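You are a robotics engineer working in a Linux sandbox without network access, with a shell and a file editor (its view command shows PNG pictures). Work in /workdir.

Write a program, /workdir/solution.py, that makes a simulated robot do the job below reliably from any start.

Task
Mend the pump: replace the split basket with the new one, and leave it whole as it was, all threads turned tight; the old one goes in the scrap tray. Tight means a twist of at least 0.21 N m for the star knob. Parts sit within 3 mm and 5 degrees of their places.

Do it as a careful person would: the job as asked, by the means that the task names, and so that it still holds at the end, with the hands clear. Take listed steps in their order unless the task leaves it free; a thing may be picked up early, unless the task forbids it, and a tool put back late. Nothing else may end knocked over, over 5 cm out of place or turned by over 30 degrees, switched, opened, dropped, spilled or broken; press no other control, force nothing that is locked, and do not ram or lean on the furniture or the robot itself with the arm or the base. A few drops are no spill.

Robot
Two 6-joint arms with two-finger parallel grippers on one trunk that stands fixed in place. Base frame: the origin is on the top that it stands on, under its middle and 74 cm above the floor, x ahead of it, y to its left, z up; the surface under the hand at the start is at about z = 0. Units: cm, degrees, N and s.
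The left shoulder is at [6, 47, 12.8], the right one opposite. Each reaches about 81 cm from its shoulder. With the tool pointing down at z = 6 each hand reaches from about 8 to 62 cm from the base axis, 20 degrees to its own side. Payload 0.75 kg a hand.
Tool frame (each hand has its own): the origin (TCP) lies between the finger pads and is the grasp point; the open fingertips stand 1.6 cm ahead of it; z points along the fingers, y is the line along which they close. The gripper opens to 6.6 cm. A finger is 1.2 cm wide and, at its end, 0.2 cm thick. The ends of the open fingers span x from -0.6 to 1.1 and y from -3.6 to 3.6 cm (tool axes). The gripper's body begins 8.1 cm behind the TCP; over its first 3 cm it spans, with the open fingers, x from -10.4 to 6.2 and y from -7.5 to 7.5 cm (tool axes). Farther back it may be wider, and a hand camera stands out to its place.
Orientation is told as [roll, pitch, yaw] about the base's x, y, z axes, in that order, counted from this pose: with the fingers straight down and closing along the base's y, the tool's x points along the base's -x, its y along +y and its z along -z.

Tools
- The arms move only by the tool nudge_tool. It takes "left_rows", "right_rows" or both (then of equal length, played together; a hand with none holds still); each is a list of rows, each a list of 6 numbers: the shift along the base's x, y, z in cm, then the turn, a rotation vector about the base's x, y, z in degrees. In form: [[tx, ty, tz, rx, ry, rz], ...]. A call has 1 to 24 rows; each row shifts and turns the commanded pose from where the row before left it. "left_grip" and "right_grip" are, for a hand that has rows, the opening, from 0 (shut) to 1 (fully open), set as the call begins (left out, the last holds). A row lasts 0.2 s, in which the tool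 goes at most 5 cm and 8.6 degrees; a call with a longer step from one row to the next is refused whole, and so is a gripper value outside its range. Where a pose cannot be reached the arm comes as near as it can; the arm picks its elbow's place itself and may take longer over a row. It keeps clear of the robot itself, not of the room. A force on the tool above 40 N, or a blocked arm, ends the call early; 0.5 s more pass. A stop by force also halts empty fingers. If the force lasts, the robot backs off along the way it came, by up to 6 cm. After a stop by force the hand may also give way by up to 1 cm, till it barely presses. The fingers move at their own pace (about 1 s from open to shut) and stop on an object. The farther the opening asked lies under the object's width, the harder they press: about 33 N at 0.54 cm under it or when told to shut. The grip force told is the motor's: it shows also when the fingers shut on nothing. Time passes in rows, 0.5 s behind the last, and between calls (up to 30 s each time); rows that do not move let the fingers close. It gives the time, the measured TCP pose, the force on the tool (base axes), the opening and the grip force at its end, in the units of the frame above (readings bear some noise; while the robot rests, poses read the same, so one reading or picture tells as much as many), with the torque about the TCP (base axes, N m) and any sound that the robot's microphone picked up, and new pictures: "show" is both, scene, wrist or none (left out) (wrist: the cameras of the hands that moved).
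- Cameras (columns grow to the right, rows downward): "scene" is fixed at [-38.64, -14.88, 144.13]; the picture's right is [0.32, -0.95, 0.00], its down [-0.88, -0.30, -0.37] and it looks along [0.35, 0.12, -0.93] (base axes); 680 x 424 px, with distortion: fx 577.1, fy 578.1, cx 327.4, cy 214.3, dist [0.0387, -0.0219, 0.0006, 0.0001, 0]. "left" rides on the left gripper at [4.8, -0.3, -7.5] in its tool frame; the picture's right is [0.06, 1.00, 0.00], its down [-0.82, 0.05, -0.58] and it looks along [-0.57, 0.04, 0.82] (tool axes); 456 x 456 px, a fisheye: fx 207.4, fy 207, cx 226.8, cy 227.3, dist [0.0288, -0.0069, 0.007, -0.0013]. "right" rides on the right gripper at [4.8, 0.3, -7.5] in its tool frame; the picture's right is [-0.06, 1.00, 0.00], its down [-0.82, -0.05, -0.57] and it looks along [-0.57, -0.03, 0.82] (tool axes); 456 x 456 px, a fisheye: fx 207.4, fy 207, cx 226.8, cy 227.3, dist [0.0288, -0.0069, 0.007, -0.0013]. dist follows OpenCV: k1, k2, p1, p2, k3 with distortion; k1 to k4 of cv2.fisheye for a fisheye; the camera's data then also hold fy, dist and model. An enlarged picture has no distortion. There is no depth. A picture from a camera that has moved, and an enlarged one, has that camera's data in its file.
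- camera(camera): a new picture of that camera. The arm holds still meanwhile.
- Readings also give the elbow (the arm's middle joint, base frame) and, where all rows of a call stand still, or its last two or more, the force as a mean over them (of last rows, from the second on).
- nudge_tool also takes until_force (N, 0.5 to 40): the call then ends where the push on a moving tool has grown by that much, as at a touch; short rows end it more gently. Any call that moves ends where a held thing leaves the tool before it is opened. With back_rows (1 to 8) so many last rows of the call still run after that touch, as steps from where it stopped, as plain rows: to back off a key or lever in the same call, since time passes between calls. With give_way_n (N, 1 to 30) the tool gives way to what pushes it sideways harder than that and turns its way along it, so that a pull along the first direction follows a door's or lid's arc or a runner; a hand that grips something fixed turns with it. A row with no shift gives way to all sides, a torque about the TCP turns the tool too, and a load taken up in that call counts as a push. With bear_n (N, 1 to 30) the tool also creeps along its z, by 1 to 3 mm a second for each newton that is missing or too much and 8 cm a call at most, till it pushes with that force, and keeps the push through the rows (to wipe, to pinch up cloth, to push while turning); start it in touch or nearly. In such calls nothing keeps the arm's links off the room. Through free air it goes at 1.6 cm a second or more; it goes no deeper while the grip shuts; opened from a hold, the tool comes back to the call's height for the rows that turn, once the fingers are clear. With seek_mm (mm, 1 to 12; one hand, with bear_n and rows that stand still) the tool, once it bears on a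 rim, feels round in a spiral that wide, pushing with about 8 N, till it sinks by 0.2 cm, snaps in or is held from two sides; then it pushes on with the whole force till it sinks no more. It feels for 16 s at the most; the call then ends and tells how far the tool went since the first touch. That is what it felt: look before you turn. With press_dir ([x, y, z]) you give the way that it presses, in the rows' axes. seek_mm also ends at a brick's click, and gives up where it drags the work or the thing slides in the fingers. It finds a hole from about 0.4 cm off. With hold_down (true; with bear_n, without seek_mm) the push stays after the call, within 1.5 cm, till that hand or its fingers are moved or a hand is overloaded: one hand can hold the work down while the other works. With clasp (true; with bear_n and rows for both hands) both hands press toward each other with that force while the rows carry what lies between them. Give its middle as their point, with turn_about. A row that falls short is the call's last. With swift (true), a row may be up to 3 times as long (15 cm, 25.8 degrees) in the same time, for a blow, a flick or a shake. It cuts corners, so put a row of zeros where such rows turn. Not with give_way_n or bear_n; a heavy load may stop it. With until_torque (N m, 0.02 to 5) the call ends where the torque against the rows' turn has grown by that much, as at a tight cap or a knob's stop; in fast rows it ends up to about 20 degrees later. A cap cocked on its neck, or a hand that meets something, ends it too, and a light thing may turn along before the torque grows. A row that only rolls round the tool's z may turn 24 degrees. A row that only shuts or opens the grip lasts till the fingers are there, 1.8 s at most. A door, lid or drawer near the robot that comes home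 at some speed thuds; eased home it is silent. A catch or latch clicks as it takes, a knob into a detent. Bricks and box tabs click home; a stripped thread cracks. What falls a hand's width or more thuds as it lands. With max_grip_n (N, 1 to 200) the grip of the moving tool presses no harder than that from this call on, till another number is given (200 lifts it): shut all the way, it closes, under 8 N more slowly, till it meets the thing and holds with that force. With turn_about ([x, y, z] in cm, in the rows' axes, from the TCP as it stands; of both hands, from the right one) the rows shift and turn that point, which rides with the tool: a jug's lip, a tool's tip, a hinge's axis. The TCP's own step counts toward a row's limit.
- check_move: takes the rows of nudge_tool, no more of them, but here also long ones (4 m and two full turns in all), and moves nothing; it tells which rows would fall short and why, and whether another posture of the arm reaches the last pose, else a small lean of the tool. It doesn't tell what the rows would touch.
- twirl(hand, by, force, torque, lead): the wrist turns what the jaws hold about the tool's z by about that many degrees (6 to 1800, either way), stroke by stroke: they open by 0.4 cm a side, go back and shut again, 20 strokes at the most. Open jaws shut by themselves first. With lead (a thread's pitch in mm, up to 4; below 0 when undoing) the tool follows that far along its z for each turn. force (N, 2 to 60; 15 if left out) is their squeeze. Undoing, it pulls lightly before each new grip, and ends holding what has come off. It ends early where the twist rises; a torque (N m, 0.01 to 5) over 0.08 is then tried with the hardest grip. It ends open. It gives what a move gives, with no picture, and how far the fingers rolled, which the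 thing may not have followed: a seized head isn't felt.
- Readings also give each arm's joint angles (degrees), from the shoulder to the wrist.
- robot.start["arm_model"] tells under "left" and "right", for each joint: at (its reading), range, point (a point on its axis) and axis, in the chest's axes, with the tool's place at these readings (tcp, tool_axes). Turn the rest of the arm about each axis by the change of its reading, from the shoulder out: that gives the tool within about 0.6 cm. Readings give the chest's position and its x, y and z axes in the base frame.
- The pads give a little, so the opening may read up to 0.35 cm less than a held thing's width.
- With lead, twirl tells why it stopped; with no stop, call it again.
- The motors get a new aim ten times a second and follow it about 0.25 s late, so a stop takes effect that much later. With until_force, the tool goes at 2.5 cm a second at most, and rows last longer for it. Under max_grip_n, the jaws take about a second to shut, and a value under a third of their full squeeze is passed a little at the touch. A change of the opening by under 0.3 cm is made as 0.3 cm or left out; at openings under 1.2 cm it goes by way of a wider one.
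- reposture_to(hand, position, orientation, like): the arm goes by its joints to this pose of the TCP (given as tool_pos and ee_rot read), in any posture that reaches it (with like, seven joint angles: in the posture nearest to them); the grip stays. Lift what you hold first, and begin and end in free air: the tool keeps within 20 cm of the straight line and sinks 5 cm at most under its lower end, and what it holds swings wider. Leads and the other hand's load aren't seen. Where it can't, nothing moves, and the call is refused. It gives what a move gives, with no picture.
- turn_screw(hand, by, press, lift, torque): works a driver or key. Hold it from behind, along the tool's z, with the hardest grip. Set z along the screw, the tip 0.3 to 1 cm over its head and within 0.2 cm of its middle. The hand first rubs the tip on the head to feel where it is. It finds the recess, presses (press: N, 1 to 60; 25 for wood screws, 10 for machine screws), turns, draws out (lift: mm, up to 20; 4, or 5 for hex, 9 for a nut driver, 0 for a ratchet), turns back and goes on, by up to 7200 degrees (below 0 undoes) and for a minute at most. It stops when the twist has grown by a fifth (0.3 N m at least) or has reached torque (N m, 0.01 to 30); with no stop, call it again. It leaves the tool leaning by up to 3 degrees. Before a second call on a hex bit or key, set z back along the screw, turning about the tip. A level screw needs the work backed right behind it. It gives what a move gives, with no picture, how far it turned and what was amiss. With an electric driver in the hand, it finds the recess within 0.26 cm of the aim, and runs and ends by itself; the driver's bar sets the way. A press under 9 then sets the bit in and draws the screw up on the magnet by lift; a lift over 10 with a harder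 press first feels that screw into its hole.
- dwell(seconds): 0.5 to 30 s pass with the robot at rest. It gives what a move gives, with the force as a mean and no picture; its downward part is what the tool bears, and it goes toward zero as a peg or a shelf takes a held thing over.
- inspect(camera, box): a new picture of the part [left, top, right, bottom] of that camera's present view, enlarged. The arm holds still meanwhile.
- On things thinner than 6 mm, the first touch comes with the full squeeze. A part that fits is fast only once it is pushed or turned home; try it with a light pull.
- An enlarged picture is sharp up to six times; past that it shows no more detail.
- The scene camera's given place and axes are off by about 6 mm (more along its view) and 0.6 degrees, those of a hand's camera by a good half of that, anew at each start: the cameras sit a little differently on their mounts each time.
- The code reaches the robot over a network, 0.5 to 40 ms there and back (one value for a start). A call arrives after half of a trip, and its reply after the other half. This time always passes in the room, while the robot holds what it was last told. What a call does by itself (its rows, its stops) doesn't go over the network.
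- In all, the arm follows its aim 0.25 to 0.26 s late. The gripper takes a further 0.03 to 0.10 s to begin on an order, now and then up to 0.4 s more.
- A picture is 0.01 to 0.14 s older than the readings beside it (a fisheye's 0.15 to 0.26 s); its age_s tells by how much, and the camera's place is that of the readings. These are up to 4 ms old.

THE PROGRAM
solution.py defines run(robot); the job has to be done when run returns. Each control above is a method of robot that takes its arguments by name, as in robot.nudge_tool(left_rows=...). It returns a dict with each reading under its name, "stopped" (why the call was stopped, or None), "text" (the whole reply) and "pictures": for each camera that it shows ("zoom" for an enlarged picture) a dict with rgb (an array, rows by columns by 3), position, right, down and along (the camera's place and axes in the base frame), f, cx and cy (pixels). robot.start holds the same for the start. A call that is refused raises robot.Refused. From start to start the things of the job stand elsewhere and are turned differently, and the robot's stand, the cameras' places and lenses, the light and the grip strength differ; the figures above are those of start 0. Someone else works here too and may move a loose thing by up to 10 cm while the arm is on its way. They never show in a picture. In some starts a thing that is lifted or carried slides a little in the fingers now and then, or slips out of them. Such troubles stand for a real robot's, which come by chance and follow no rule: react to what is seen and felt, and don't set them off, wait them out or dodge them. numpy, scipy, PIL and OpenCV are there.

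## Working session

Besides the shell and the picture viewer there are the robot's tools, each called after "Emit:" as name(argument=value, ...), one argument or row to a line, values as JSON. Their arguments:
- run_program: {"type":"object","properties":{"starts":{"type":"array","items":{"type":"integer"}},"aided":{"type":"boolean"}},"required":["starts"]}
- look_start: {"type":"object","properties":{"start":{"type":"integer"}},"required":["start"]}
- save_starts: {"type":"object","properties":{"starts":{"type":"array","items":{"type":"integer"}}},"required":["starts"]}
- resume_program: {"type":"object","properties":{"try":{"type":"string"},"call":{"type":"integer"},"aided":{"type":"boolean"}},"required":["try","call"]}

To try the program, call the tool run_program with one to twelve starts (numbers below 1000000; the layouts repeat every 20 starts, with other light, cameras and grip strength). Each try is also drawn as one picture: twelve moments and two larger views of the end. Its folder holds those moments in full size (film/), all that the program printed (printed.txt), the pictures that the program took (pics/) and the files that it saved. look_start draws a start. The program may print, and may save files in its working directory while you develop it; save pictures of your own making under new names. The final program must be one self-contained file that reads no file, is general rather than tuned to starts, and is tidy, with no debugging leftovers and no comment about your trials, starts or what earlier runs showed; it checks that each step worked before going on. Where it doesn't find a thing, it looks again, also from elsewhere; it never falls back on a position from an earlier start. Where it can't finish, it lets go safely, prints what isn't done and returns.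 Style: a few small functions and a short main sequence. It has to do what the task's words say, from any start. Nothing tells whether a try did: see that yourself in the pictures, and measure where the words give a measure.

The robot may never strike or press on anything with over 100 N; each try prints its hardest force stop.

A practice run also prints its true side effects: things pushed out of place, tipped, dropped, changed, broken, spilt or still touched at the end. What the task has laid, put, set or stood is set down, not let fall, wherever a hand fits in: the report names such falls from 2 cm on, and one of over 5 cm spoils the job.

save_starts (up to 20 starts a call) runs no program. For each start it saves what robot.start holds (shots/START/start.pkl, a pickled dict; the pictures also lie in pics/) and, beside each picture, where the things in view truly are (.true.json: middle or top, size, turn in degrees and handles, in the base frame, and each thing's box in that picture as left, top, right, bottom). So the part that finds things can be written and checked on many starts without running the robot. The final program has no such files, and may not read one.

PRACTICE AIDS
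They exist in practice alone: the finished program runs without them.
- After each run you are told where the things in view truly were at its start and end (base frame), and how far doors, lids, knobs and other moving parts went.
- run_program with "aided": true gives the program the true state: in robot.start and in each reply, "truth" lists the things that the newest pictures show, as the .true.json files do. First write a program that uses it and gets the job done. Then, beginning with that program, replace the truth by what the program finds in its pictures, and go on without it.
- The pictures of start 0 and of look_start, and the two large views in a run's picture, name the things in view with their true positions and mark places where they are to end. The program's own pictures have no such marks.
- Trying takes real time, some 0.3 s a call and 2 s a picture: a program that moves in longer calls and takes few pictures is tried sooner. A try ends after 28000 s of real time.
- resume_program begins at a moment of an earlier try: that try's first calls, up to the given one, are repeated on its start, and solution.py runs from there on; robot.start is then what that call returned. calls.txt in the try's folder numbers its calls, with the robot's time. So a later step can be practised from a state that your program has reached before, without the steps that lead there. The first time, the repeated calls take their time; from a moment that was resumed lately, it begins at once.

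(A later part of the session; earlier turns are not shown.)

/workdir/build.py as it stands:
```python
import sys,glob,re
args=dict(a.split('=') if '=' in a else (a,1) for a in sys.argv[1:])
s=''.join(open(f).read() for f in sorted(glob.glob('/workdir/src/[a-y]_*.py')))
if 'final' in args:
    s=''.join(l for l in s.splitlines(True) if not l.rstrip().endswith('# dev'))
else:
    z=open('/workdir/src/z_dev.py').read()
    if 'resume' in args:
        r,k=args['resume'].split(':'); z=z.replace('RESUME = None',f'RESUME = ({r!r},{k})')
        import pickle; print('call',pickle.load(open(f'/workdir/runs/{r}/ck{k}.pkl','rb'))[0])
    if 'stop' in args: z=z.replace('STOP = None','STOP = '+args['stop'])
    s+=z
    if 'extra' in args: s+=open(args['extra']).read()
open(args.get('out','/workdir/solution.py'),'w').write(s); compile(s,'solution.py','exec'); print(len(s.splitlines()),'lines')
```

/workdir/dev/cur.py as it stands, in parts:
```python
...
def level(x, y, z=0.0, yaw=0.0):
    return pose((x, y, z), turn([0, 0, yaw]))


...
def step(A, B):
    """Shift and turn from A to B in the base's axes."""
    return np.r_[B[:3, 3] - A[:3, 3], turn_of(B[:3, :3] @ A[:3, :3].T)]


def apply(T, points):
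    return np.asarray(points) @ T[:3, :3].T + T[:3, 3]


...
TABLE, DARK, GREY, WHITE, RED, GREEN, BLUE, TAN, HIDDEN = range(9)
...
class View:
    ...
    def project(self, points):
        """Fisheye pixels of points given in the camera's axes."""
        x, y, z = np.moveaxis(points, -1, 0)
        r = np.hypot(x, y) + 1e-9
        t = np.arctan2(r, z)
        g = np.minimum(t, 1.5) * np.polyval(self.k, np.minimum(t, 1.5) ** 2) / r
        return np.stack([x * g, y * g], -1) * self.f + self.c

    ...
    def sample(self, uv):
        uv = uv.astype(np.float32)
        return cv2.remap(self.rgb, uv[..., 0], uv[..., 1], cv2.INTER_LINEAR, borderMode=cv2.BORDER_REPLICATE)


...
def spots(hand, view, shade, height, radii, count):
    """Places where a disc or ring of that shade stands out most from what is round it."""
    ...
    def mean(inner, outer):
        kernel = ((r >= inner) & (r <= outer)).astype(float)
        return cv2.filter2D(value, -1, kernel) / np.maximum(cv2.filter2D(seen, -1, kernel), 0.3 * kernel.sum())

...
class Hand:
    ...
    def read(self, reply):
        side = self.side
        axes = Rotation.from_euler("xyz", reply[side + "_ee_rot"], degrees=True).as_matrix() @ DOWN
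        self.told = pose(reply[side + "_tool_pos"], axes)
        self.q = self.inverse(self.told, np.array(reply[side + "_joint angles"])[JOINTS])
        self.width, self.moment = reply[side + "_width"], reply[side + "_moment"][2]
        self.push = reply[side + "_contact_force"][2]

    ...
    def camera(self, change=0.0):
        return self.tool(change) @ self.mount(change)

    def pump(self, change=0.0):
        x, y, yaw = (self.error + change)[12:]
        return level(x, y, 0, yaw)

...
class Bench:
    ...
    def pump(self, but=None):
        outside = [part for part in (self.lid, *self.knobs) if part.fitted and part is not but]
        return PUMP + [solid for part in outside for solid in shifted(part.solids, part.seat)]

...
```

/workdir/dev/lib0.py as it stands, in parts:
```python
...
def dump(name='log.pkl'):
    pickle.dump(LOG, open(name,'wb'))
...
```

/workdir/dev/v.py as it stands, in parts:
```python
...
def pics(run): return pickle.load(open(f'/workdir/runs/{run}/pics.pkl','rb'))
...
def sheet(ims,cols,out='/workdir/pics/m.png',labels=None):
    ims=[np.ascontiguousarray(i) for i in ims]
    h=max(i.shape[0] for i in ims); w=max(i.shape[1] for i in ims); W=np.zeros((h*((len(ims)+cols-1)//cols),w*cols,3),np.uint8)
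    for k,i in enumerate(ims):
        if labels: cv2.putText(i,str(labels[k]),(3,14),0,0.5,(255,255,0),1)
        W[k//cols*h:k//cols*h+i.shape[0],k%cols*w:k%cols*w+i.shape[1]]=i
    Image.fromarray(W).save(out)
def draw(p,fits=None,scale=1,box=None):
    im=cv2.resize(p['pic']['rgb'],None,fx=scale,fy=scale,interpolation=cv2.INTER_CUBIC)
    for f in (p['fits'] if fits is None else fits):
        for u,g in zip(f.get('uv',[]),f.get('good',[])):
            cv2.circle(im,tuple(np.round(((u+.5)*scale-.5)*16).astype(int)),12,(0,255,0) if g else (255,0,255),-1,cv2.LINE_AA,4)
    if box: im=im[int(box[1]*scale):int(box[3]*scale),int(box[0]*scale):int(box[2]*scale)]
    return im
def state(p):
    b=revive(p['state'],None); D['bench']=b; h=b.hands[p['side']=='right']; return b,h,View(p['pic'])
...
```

View /workdir/pics/m.png

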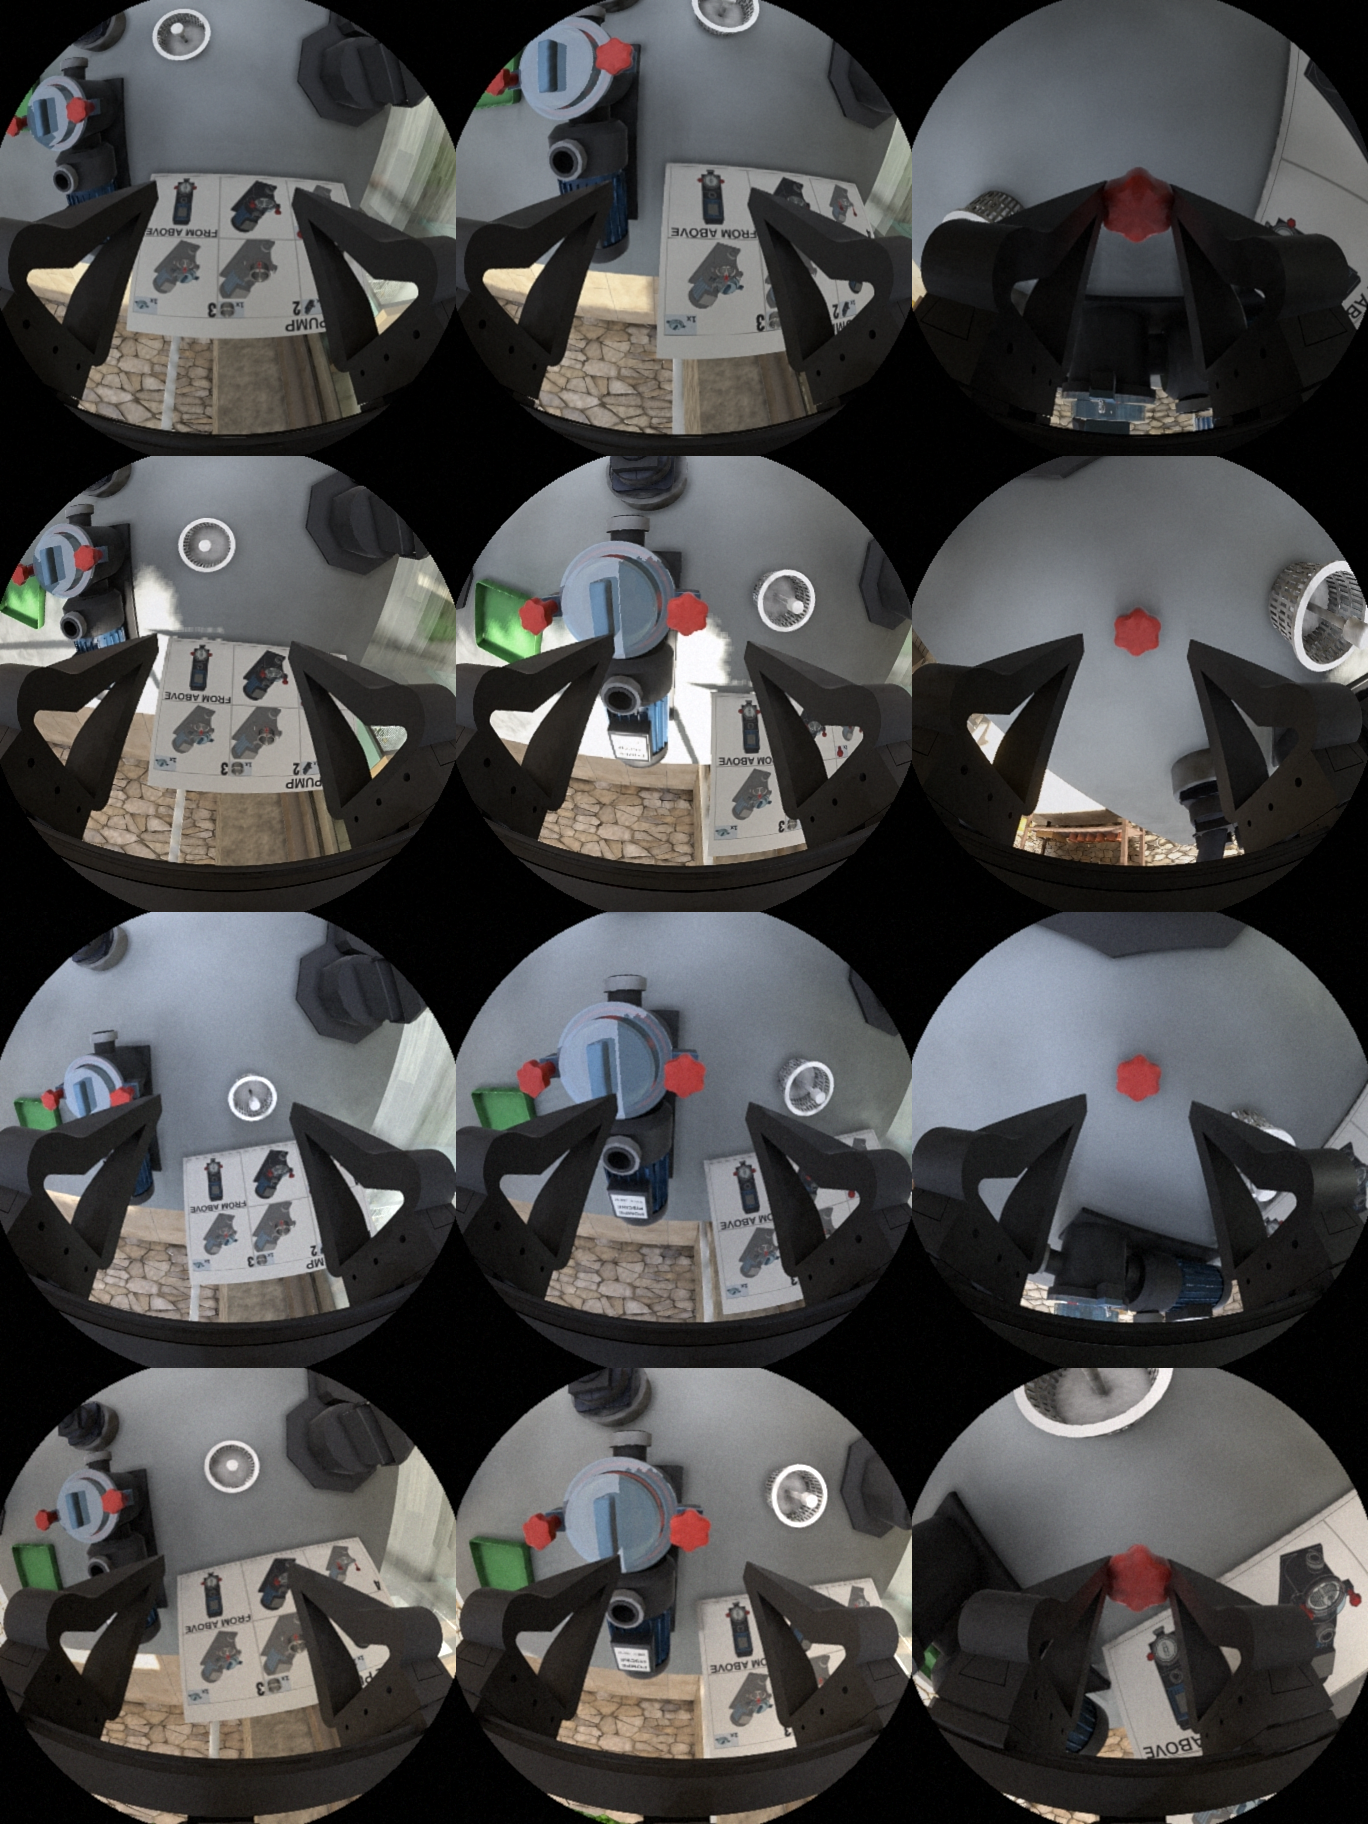

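```bash
cd /workdir; cat > dev/t1.py <<'E'
exec(open('/workdir/dev/v.py').read().split("if __name__")[0])
ims=[]
for r in ('027_start20','027_start21','027_start24','027_start27'):
    P=pics(r)
    L=[p for p in P[8:22] if p.get('side')=='left' and p['pic']['position'][2]>35]
    for p,sl in ((L[0],60),(L[-1],60),(L[0],65),(L[-1],65)):
        b,h,v=state(p)
        t=[t for q in P for t in q['truth'] or [] if 'leaflet' in t['name']][0]
        pt=[t for t in p['truth'] if t['name']=='pool pump'][0]
        true_pump=level(pt['centre'][0]-10.4,pt['centre'][1],0,0)
        T=h.pump()@inv(true_pump)@level(*t['centre'][:2],0,t['yaw']+90)@level(-9.65,0)
        u,w=np.meshgrid(np.arange(25,-25,-.125),np.arange(34,-4,-.125))
        X=np.dstack([w*np.cos(np.radians(sl)),u,w*np.sin(np.radians(sl))])
        im=(v.sample(v.project(apply(inv(h.camera())@T,X)))*255).astype(np.uint8)
        cv2.rectangle(im,(32,int((34-29.7)*8)),(368,34*8),(255,0,0),1)
        ims.append(im)
sheet(ims,4)
E
python3 dev/t1.py
```

```text
Traceback (most recent call last):
  File "/workdir/dev/t1.py", line 9, in <module>
    pt=[t for t in p['truth'] if t['name']=='pool pump'][0]
       ~~~~~~~~~~~~~~~~~~~~~~~~~~~~~~~~~~~~~~~~~~~~~~~~~^^^
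IndexError: list index out of range
```

View /workdir/pics/m.png

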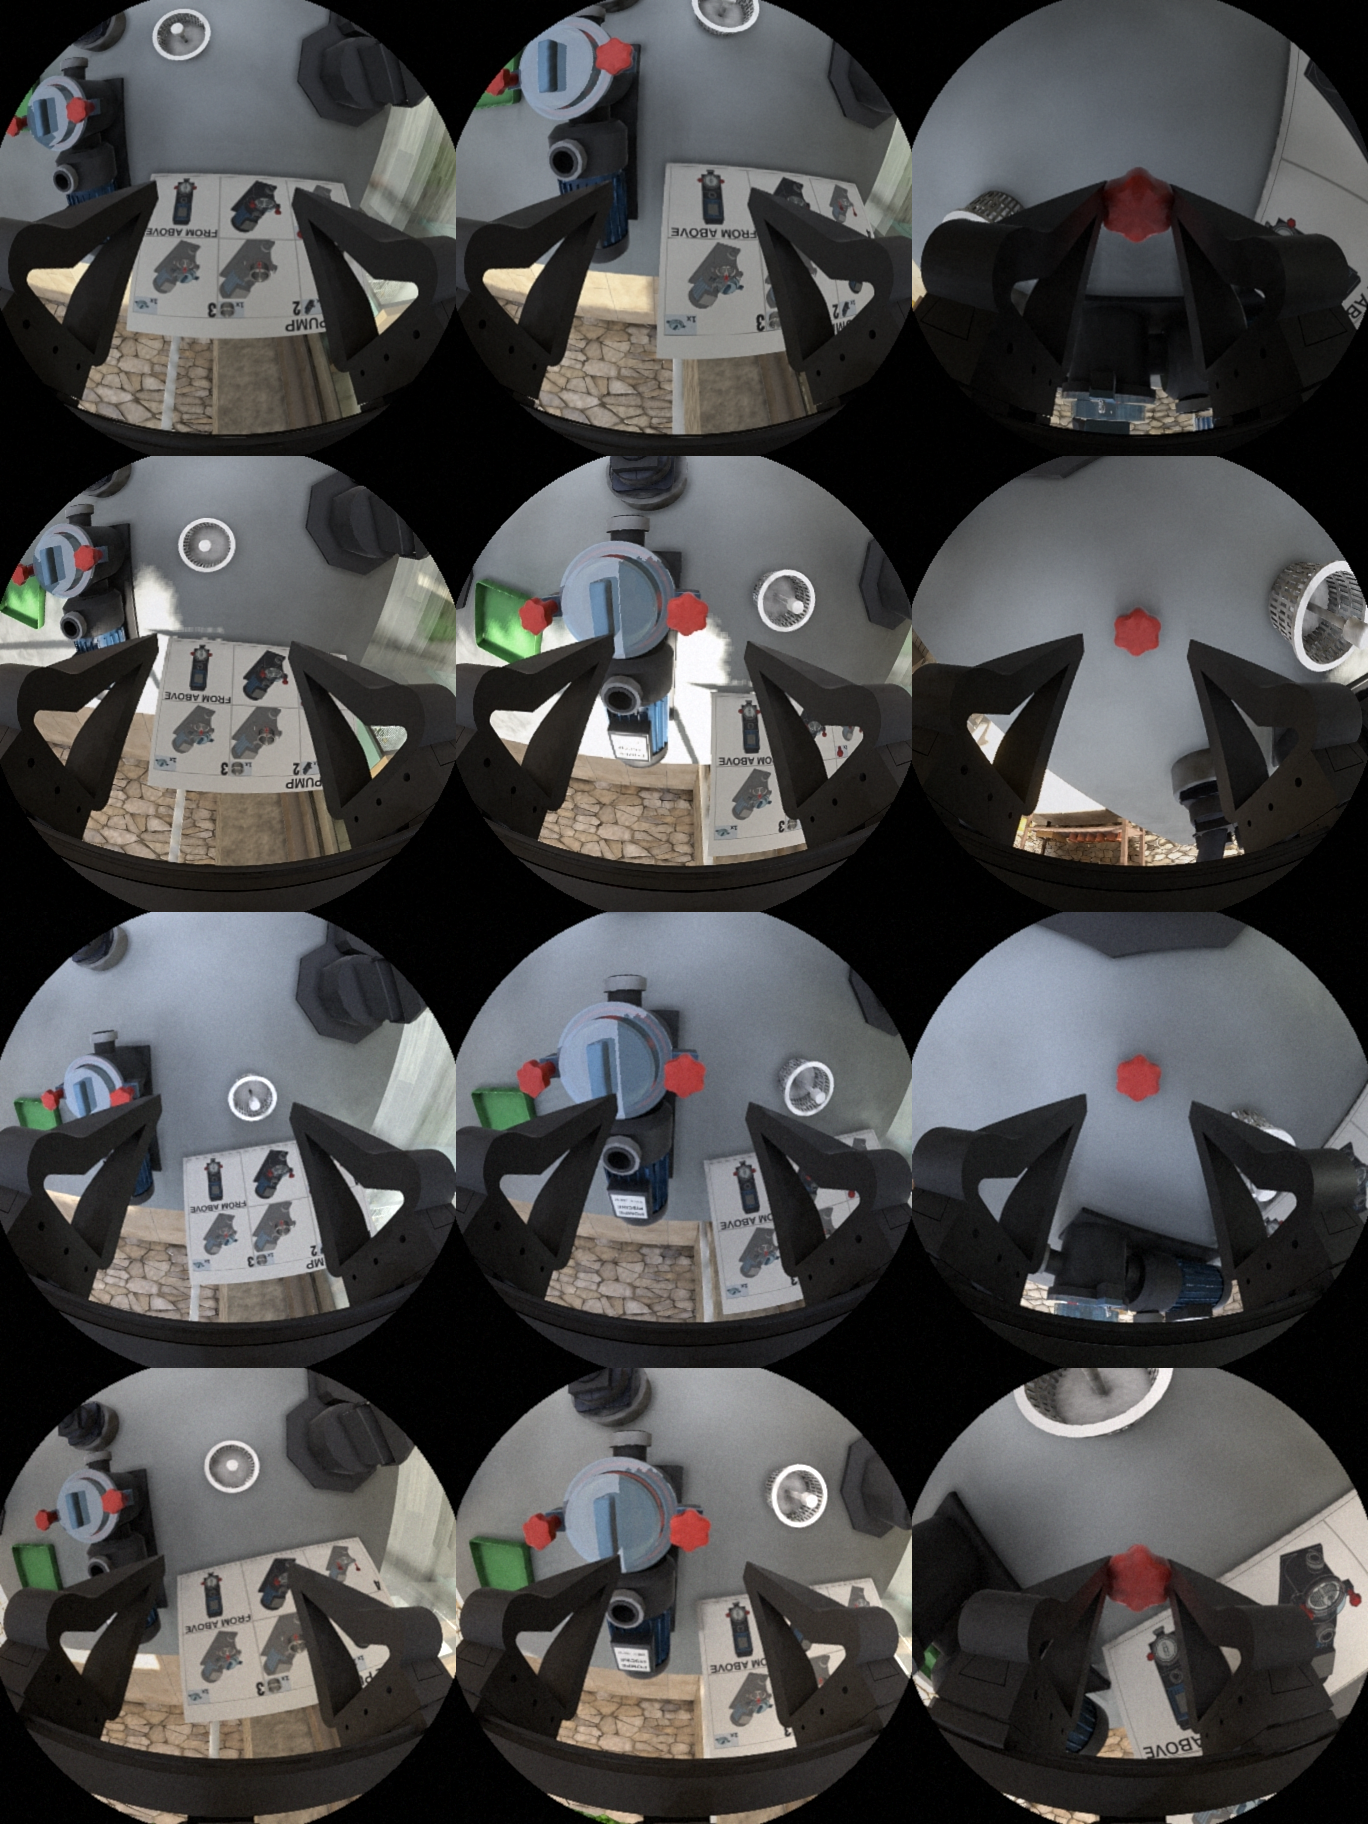

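```bash
cd /workdir; sed -i "s/pt=\[t for t in p\['truth'\]/pt=[t for q in P for t in q['truth'] or []/" dev/t1.py; python3 dev/t1.py
```

```text
(no output)
```

View /workdir/pics/m.png

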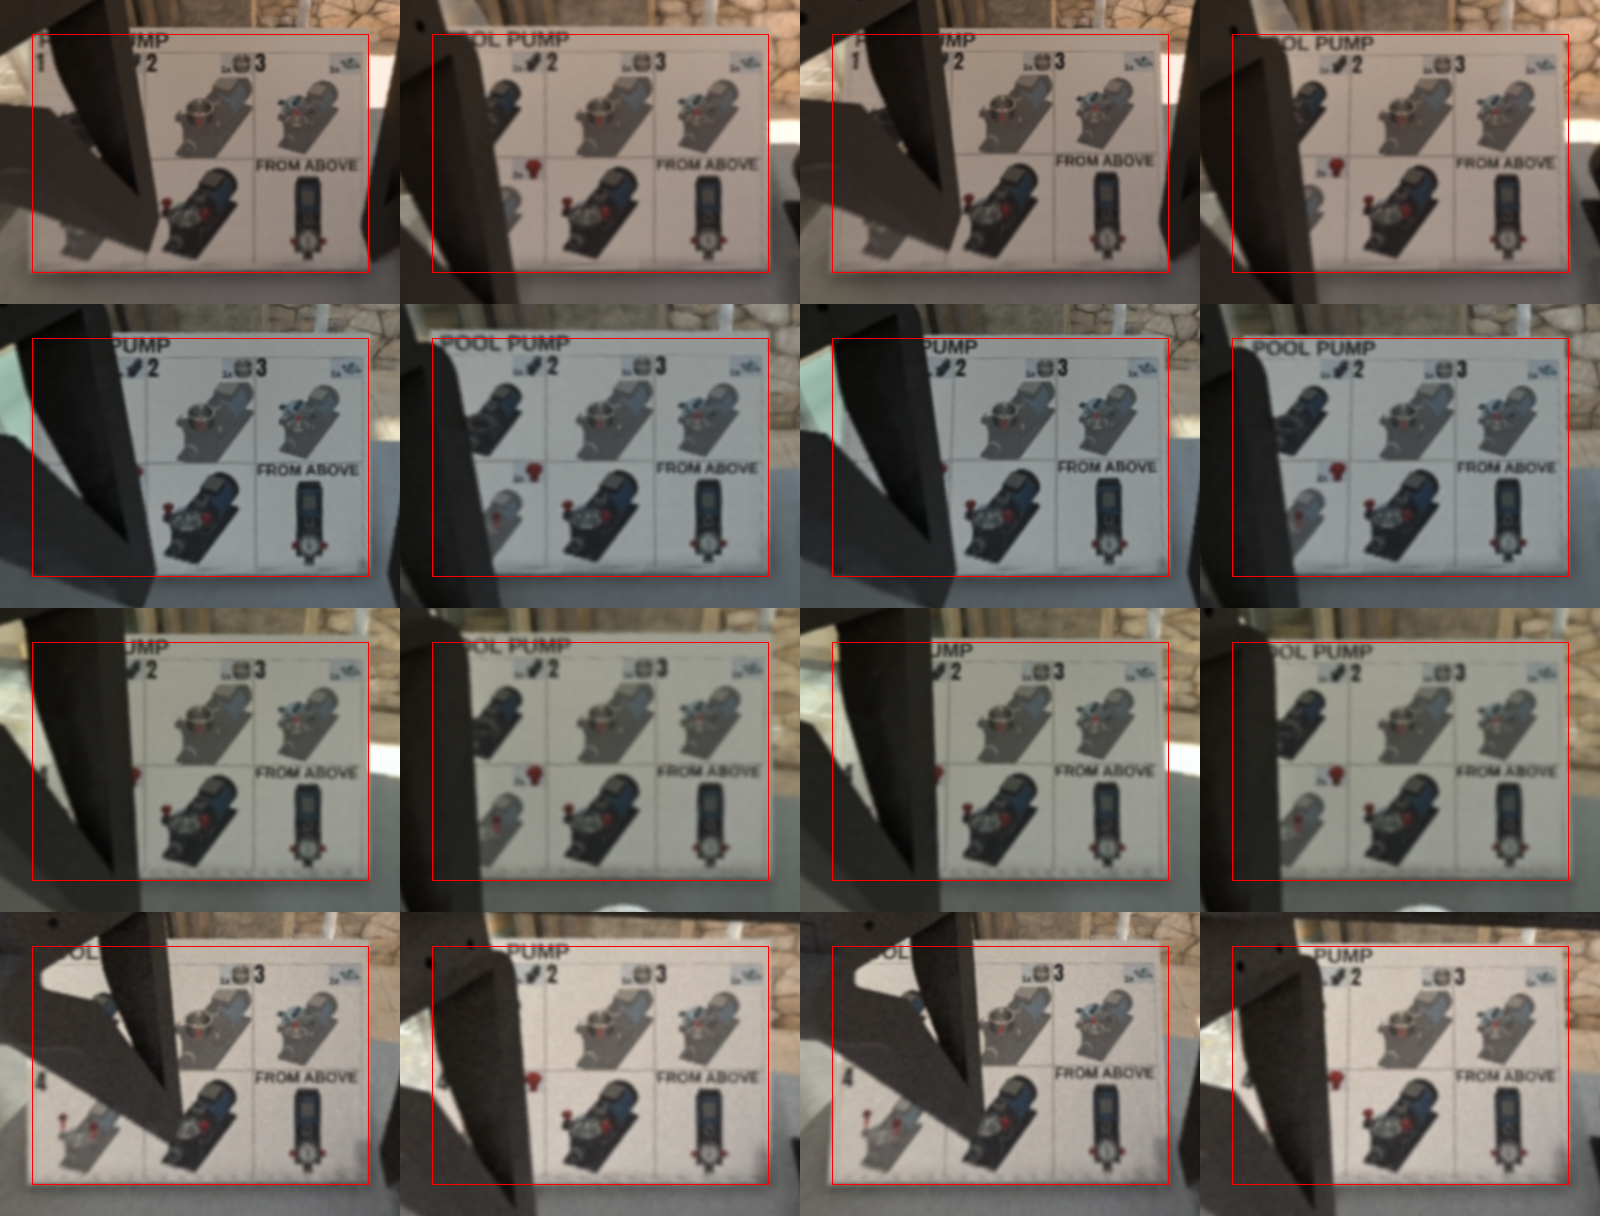

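```bash
cd /workdir; for s in 64 70; do echo == $s; grep -n "" runs/030_start$s/log.txt | tail -75 | cut -c1-250 | head -42; cat runs/030_start$s/printed.txt | tail -8| cut -c1-200; done
```

```text
== 64
405: 436 525.0 === STEP 7 topple
406: 439 530.1 take right right star knob
407: 439 530.1   approach right right star knob
408: 440 530.1     easiest -> (16.13 -20.70 -0.17 y59 t0.0) (0.00 0.00 3.80 y-0 t0.0) tool (16.13 -20.70 3.63 y59 t0.0) q [ 69.  -1. 131.   3.  49.   8.]
409: 443 535.2     locate right star knob pic53 1 [0.94] (16.04 -20.83 -0.21 y60 t0.0) tilt 0
410: 444 536.3   settle ->  e [-0.    0.06  0.08  0.05 -0.22  0.01]
411: 446 537.7   settle ->  e [-0.05 -0.01 -0.06 -0.06  0.02 -0.1 ]
412: 447 538.8   close_on ->  w 2.82 (-9.85 -24.49 3.53 y60 t0.2)
413: 447 538.8      TRUE star knob [16.2, -20.7, 1.8] foot 0.0 yaw -30.0 tilt 0
414: 448 539.7   shift -> 2.72 
415: 450 542.5   measure right right star knob -> (16.20 -20.65 21.00 y59 t0.8) 0.88 pic54 d [-0.03  0.    0.18  0.08  0.72 -0.17]
416: 450 542.5   see_load -> True off [-0.02 -0.   -0.18 -0.08  0.72  0.17]
417: 450 542.5      TRUE star knob [16.4, -20.4, 22.9] foot 21.0 yaw -30.0 tilt 0
418: 456 550.9 shift -> 6.04 
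419: 457 551.6 transfer right right star knob
420: 457 551.6   take right right star knob
421: 457 551.6     approach right right star knob
422: 458 551.6       easiest -> (16.13 -20.70 -0.17 y59 t0.0) (0.00 0.00 3.80 y-0 t0.0) tool (16.13 -20.70 3.63 y59 t0.0) q [ 69.  -1. 131.   3.  49.   8.]
423: 462 558.5       locate right star knob pic56 1 [0.] False
424: 462 558.5       find right star knob
425: 462 558.5         locate right star knob pic56 84 [0.95 0.92 0.92 0.9 ] (34.59 -27.33 1.74 y67 t90.0) tilt 90
426: 462 558.5          TRUE star knob [13.0, -12.5, 1.5] foot -0.7 yaw -66.0 tilt 90
427: 462 558.5       FAILED easiest the right hand cannot get at the right star knob's place
428: 462 558.5       FAILED easiest the right hand cannot get at the right star knob's place
429: 462 558.5       FAILED approach the right hand cannot get at the right star knob's place
430: 462 558.5     FAILED take the right hand cannot get at the right star knob's place
431: 464 572.8   take right right star knob
432: 464 572.8     approach right right star knob
433: 464 572.8       FAILED easiest the right hand cannot get at the right star knob's place
434: 464 572.8       FAILED easiest the right hand cannot get at the right star knob's place
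435: 464 572.8       FAILED approach the right hand cannot get at the right star knob's place
436: 464 572.8     FAILED take the right hand cannot get at the right star knob's place
437: 466 574.3   take right right star knob
438: 466 574.3     approach right right star knob
439: 466 574.3       FAILED easiest the right hand cannot get at the right star knob's place
440: 466 574.3       FAILED easiest the right hand cannot get at the right star knob's place
441: 466 574.3       FAILED approach the right hand cannot get at the right star knob's place
442: 466 574.3     FAILED take the right hand cannot get at the right star knob's place
443: 468 575.8   take right right star knob
444: 468 575.8     approach right right star knob
445: 468 575.8       FAILED easiest the right hand cannot get at the right star knob's place
446: 468 575.8       FAILED easiest the right hand cannot get at the right star knob's place
Trouble: the right hand cannot get at the right star knob's place.
Trouble: the right hand cannot get at the right star knob's place.
Trouble: the right hand cannot get at the right star knob's place.
Trouble: the right hand cannot get at the right star knob's place.
Trouble: the right hand cannot get at the right star knob's place.
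Trouble: the right hand cannot get at the right star knob's place.
Stopped: the right star knob could not be moved. Not done: topple, topple, topple, topple.
t 588 cpu 38 calls 482 pics 57
== 70
705: 772 958.1 === STEP 10 topple
706: 775 963.2 take left left star knob
707: 775 963.2   approach left left star knob
708: 776 963.2     easiest -> (6.91 22.78 0.07 y-89 t0.0) (0.00 0.00 3.80 y-0 t0.0) tool (6.91 22.78 3.87 y-89 t0.0) q [ 88.  -9. 140.   4.  47.  -0.]
709: 780 969.9     locate left star knob pic101 1 [0.79] (6.90 22.79 0.05 y-89 t0.0) tilt 0
710: 781 971.0   settle ->  e [-0.   -0.18  0.   -0.23 -0.18  0.22]
711: 782 971.7   settle ->  e [-0.06  0.01 -0.09 -0.23 -0.06  0.24]
712: 783 972.8   close_on ->  w 2.81 (-19.27 18.63 3.62 y-90 t0.3)
713: 783 972.8      TRUE star knob [7.0, 23.0, 1.8] foot 0.0 yaw 120.0 tilt 0
714: 784 973.8   shift -> 2.99 
715: 786 976.4   measure left left star knob -> (6.71 22.46 20.78 y-89 t0.2) 0.94 pic102 d [ 0.13  0.03  0.13  0.03 -0.23 -0.07]
716: 786 976.4   see_load -> True off [-0.12  0.02 -0.13 -0.03 -0.23  0.07]
717: 786 976.4      TRUE star knob [6.9, 22.6, 22.5] foot 20.7 yaw 120.0 tilt 0
718: 792 985.9 shift -> 5.88 
719: 793 986.6 transfer left left star knob
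720: 793 986.6   take left left star knob
721: 793 986.6     approach left left star knob
722: 794 986.6       easiest -> (6.91 22.78 0.07 y-89 t0.0) (0.00 0.00 3.80 y-0 t0.0) tool (6.91 22.78 3.87 y-89 t0.0) q [ 88.  -9. 140.   4.  47.  -0.]
723: 798 995.6       locate left star knob pic104 1 [0.] False
724: 798 995.6       find left star knob
725: 798 995.6         locate left star knob pic104 84 [0.99 0.98 0.97 0.95] (2.16 12.11 1.34 y74 t90.0) tilt 90
726: 798 995.6          TRUE star knob [4.1, 12.0, 1.5] foot -0.7 yaw 75.0 tilt 90
727: 798 995.6       FAILED easiest the left hand cannot get at the left star knob's place
728: 798 995.6       FAILED easiest the left hand cannot get at the left star knob's place
729: 798 995.6       FAILED approach the left hand cannot get at the left star knob's place
730: 798 995.6     FAILED take the left hand cannot get at the left star knob's place
731: 800 1009.9   take left left star knob
732: 800 1009.9     approach left left star knob
733: 800 1009.9       FAILED easiest the left hand cannot get at the left star knob's place
734: 800 1009.9       FAILED easiest the left hand cannot get at the left star knob's place
735: 800 1009.9       FAILED approach the left hand cannot get at the left star knob's place
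736: 800 1009.9     FAILED take the left hand cannot get at the left star knob's place
737: 802 1011.4   take left left star knob
738: 802 1011.4     approach left left star knob
739: 802 1011.4       FAILED easiest the left hand cannot get at the left star knob's place
740: 802 1011.4       FAILED easiest the left hand cannot get at the left star knob's place
741: 802 1011.4       FAILED approach the left hand cannot get at the left star knob's place
742: 802 1011.4     FAILED take the left hand cannot get at the left star knob's place
743: 804 1012.9   take left left star knob
744: 804 1012.9     approach left left star knob
745: 804 1012.9       FAILED easiest the left hand cannot get at the left star knob's place
746: 804 1012.9       FAILED easiest the left hand cannot get at the left star knob's place
Trouble: the left hand cannot get at the left star knob's place.
Trouble: the left hand cannot get at the left star knob's place.
Trouble: the left hand cannot get at the left star knob's place.
Trouble: the left hand cannot get at the left star knob's place.
Trouble: the left hand cannot get at the left star knob's place.
Trouble: the left hand cannot get at the left star knob's place.
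Stopped: the left star knob could not be moved. Not done: topple.
t 1026 cpu 84 calls 818 pics 105
```

```bash
cd /workdir; cat > dev/t1.py <<'E'
exec(open('/workdir/dev/v.py').read().split("if __name__")[0])
P=pics('030_start64'); p=P[56]
for f in sorted(p['fits'],key=lambda f:-f['share'])[:12]: print('%.2f'%f['share'],len(f.get('uv',[])),np.mean(f['uv'],0) if 'uv' in f else '')
b,h,v=state(p)
print(spots(h,v,RED,1.5,(0,1.6),3))
ims=[draw(p,[max(p['fits'],key=lambda f:f['share'])],1.5)]
p=pics('030_start70')[104]; ims.append(draw(p,[max(p['fits'],key=lambda f:f['share'])],1.5))
sheet(ims,2)
E
python3 dev/t1.py; grep -n "" runs/030_start66/log.txt | tail -60 | cut -c1-250 | head -30
```

```text
0.95 44 [ 38.9  214.66]
0.92 116 [ 29.03 220.23]
0.92 37 [ 37.81 214.87]
0.90 109 [ 28.82 220.33]
0.85 60 [ 34.15 217.73]
0.85 39 [ 37.96 215.53]
0.84 44 [ 38.45 215.2 ]
0.83 59 [ 33.73 217.69]
0.82 39 [ 39.08 214.29]
0.81 42 [ 27.71 222.36]
0.80 89 [ 33.71 217.53]
0.77 48 [ 26.81 223.14]
[array([ 39.2, -30. ]), array([ 36. , -29.2]), array([ 31.2, -36. ])]
264: 337 400.2     settle ->  e [ 0.01  0.01  0.    0.19 -0.17 -0.04]
265: 338 401.3     close_on ->  w 1.32 (-0.13 0.04 17.12 y0 t0.3)
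266: 338 401.3        TRUE strainer lid [21.0, -0.9, 14.4] foot 11.8 yaw -90.0 tilt 0
267: 339 402.1     shift -> 2.94 
268: 340 403.7     !! stopped stopped in row 2 (right hand): the held thing left the tool; the commanded pose is now the measured one
269: 340 403.7     FAILED take the lid slipped out of the fingers
270: 342 405.8   take right lid
271: 342 405.8     approach right lid
272: 343 405.8       easiest -> (20.43 -0.53 11.80 y1 t0.0) (0.00 0.00 5.35 y-0 t0.0) tool (20.43 -0.53 17.15 y1 t0.0) q [73. 27. 64. -2. 90. 74.]
273: 345 407.2       locate lid pic29 1 [0.35] False
274: 345 407.2       find lid
275: 345 407.2         locate lid pic29 54 [0.74 0.69 0.64 0.59] (19.62 -2.21 0.01 y30 t0.0) tilt 0
276: 345 407.2          TRUE strainer lid [20.0, -0.9, 16.3] foot 11.8 yaw -90.0 tilt 20
277: 345 407.2       FAILED easiest the right hand cannot get at the lid's place
278: 345 407.2       FAILED easiest the right hand cannot get at the lid's place
279: 345 407.2       FAILED approach the right hand cannot get at the lid's place
280: 345 407.2     FAILED take the right hand cannot get at the lid's place
281: 347 410.1   take right lid
282: 347 410.1     approach right lid
283: 347 410.1       FAILED easiest the right hand cannot get at the lid's place
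284: 347 410.1       FAILED easiest the right hand cannot get at the lid's place
285: 347 410.1       FAILED approach the right hand cannot get at the lid's place
286: 347 410.1     FAILED take the right hand cannot get at the lid's place
287: 349 411.6   take right lid
288: 349 411.6     approach right lid
289: 349 411.6       FAILED easiest the right hand cannot get at the lid's place
290: 349 411.6       FAILED easiest the right hand cannot get at the lid's place
291: 349 411.6       FAILED approach the right hand cannot get at the lid's place
292: 349 411.6     FAILED take the right hand cannot get at the lid's place
293: 351 413.0   take right lid
```

View /workdir/pics/m.png

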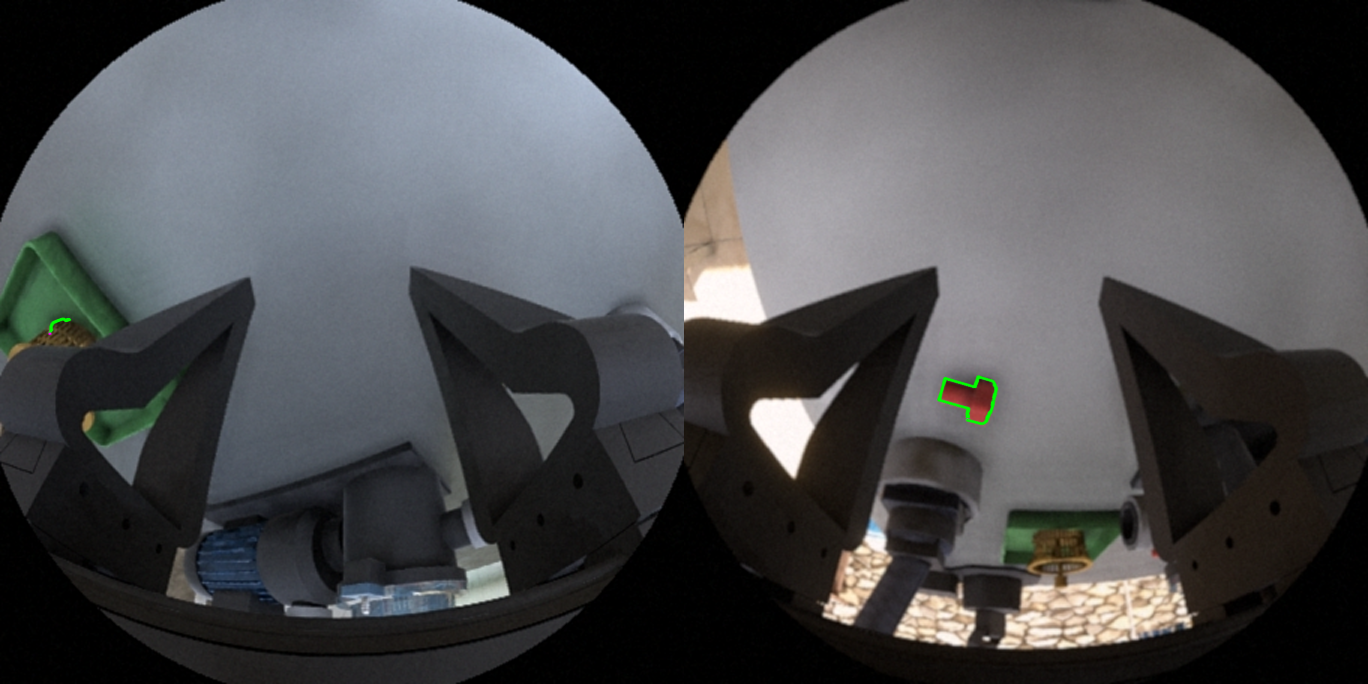

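```bash
cd /workdir; cp -r src src_bak_030; cat > dev/t1.py <<'E'
exec(open('/workdir/dev/v.py').read().split("if __name__")[0])
import os
acc=[];DATA=[]
for r in sorted(glob.glob('runs/02[4-9]*')+glob.glob('runs/030*')):
    r=r.split('/')[1]
    try: P=pics(r)
    except Exception: continue
    if len(P)<20 or not os.path.exists(f'runs/{r}/ck0.pkl'): continue
    try:
        t=[t for q in P for t in q['truth'] or [] if 'leaflet' in t['name']][0]
        pt=[t for q in P for t in q['truth'] or [] if t['name']=='pool pump'][0]
    except IndexError: continue
    L=[p for p in P[8:24] if p.get('side') and p['pic']['position'][2]>35 and abs(p['state']['hands'][p['side']=='right']['error'][6:12]).max()>0 and p['call']>60]
    seen=set()
    for p in L:
        key=(p['side'],round(p['pic']['position'][0]/8))
        if key in seen: continue
        seen.add(key)
        b,h,v=state(p)
        T=h.pump()@inv(level(pt['centre'][0]-10.4,pt['centre'][1],0,0))@level(*t['centre'][:2],0,t['yaw']+90)@level(-9.65,0)
        DATA.append((r,p['side'],p['pic'],h.camera(),T))
        if p['side']=='left':
            u,w=np.meshgrid(np.arange(25,-25,-.0625),np.arange(34,-4,-.0625))
            X=np.dstack([w*.5,u,w*.866]); im=v.sample(v.project(apply(inv(h.camera())@T,X))).mean(2); acc.append(im/np.percentile(im[100:500,300:700],80))
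pickle.dump(DATA,open('dev/leaf.pkl','wb')); print(len(DATA),len({d[0] for d in DATA}))
im=np.percentile(acc,65,axis=0); im=np.dstack([np.clip(im*220,0,255).astype(np.uint8)]*3)
for u in range(-20,21,5): cv2.line(im,((25-u)*16,0),((25-u)*16,700),(255,0,0),1); cv2.putText(im,str(u),((25-u)*16,12),0,.5,(255,255,0))
for w in range(0,31,5): cv2.line(im,(0,(34-w)*16),(800,(34-w)*16),(255,0,0),1); cv2.putText(im,str(w),(0,(34-w)*16),0,.5,(255,255,0))
sheet([im],1)
E
python3 dev/t1.py
```

```text
104 37
```

View /workdir/pics/m.png

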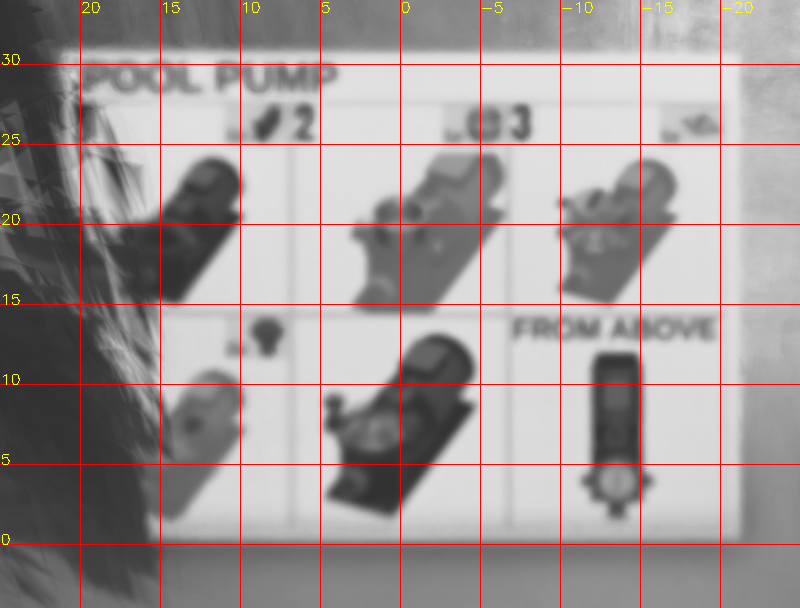

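```bash
cd /workdir; cat > dev/t2.py <<'E'
exec(open('/workdir/dev/v.py').read().split("if __name__")[0])
DATA=pickle.load(open('dev/leaf.pkl','rb'))
A=cv2.GaussianBlur(np.array(Image.open('pics/m.png'))[...,1].astype(float),(0,0),1)
SKETCH=["...#...#.",
        "..##..##.",
        "..##..#..",
        ".........",
        "...#..#..",
        ".##...#..",
        ".##...#.."]
pts=[(y,w) for w in np.arange(22.5,3,-3) for y in np.arange(4.5,-20,-3)]
print(np.array([int(A[int((34-w)*16)+2,int((25-y)*16)+2]/22) for y,w in pts]).reshape(7,9))
E
python3 dev/t2.py
```

```text
[[10 10  4  5 10 10  6  5 10]
 [10  3  4  4  9  5  5  8 10]
 [ 9  5  4 10  9  4  4  9 10]
 [ 9  9  9 10  7  6  5  8  8]
 [ 9  9  2  7  9  9  3  9  9]
 [ 3  5  2  9  9  9  3  9  9]
 [ 9  2  6  9  9  9  6  9  9]]
```

```bash
cd /workdir; cat > dev/t2.py <<'E'
exec(open('/workdir/dev/v.py').read().split("if __name__")[0])
DATA=pickle.load(open('dev/leaf.pkl','rb'))
PRINT = "994599659 934495589 954994499 999976588 992799399 352999399 926999699".replace(" ","")
def look(view,camera):
    shades=np.array([int(c) for c in PRINT],float); shades-=shades.mean()
    points=[(w/2,y,w*0.866) for w in np.arange(22.5,3,-3) for y in np.arange(4.5,-20,-3)]
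    places=np.array(list(product(np.arange(15,60,1.0),np.arange(-50,50,1.0))))
    best=(0,None)
    for yaw in range(-30,31,3):
        P=apply(level(0,0,0,yaw),points)+np.c_[places,0*places[:,0]][:,None]
        seen=view.sample(view.project(apply(inv(camera),P))).mean(2)
        seen-=seen.mean(1,keepdims=True)
        score=seen@shades/(norm(seen,axis=1)+0.05)/norm(shades)
        if score.max()>best[0]: best=(score.max(),level(*places[score.argmax()],0,yaw))
    return best
t0=time.time()
for r,side,pic,cam,T in DATA:
    s,F=look(View(pic),cam)
    print(r,side,'%.0f'%cam[0,3],'%.2f'%s,step(T,F)[[0,1,5]])
print(time.time()-t0)
E
python3 dev/t2.py | awk '{print}' | sort -k2,2 -k3,3n -k4,4n | column -c 200
```

```text
bash: column: command not found
```

```bash
cd /workdir; python3 dev/t2.py > /tmp/o.txt; grep left /tmp/o.txt | sort -k4,4n | head -22; echo; grep left /tmp/o.txt | sort -k4,4n | tail -n +23 | tr -d '[]' | awk '{for(i=5;i<=7;i++){a=$i<0?-$i:$i; if(a>m[i])m[i]=a}} END{print m[5],m[6],m[7],NR}'; grep right /tmp/o.txt | sort -k4,4n | tail -5; tail -1 /tmp/o.txt
```

```text
025_start15 left 15 0.59 [ 0.37 -0.56  0.36]
025_start17 left 15 0.69 [  2.57   0.67 -10.59]
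027_start27 left 15 0.69 [ 0.29 -0.03 -1.43]
028_start40 left 15 0.75 [-0.11  0.13 -1.57]
027_start29 left 15 0.77 [ 2.42  0.41 -7.49]
028_start49 left 15 0.81 [ 0.45 -0.61  1.6 ]
029_start48 left 15 0.82 [0.11 0.04 0.05]
025_start12 left 15 0.84 [ 0.61  0.36 -4.53]
030_start62 left 15 0.84 [ 0.26 -0.16 -1.78]
027_start22 left 15 0.86 [ 0.31 -0.22 -1.97]
030_start66 left 15 0.88 [ 0.29  0.15 -3.06]
030_start60 left 15 0.91 [ 0.1  -0.07  1.01]
030_start61 left 15 0.91 [ 0.1  -0.67 -0.12]
027_start21 left 15 0.92 [ 0.21 -0.09 -3.46]
027_start26 left 16 0.92 [ 0.44  0.16 -3.14]
028_start49 left 1 0.92 [-0.55 -0.61  1.6 ]
029_start51 left 15 0.92 [-0.52 -0.41  2.08]
030_start61 left 1 0.92 [ 0.1   0.33 -3.12]
025_start12 left 1 0.93 [ 0.61  0.36 -4.53]
027_start20 left 15 0.93 [ 0.13 -0.13 -1.93]
027_start24 left 1 0.93 [ 0.27 -0.73  0.61]
027_start29 left 1 0.93 [-0.58 -0.59  1.51]

0.79 0.69 5.01 26
025_start18 right 15 0.51 [-12.37 -30.01  27.67]
027_start20 right 15 0.51 [-0.02 -0.39  0.87]
030_start66 right 15 0.51 [ 0.04  0.55 -0.85]
025_start16 right 15 0.53 [-13.11 -43.69 -15.05]
028_start40 right 15 0.55 [ 0.04 -0.46  0.73]
65.74743676185608
```

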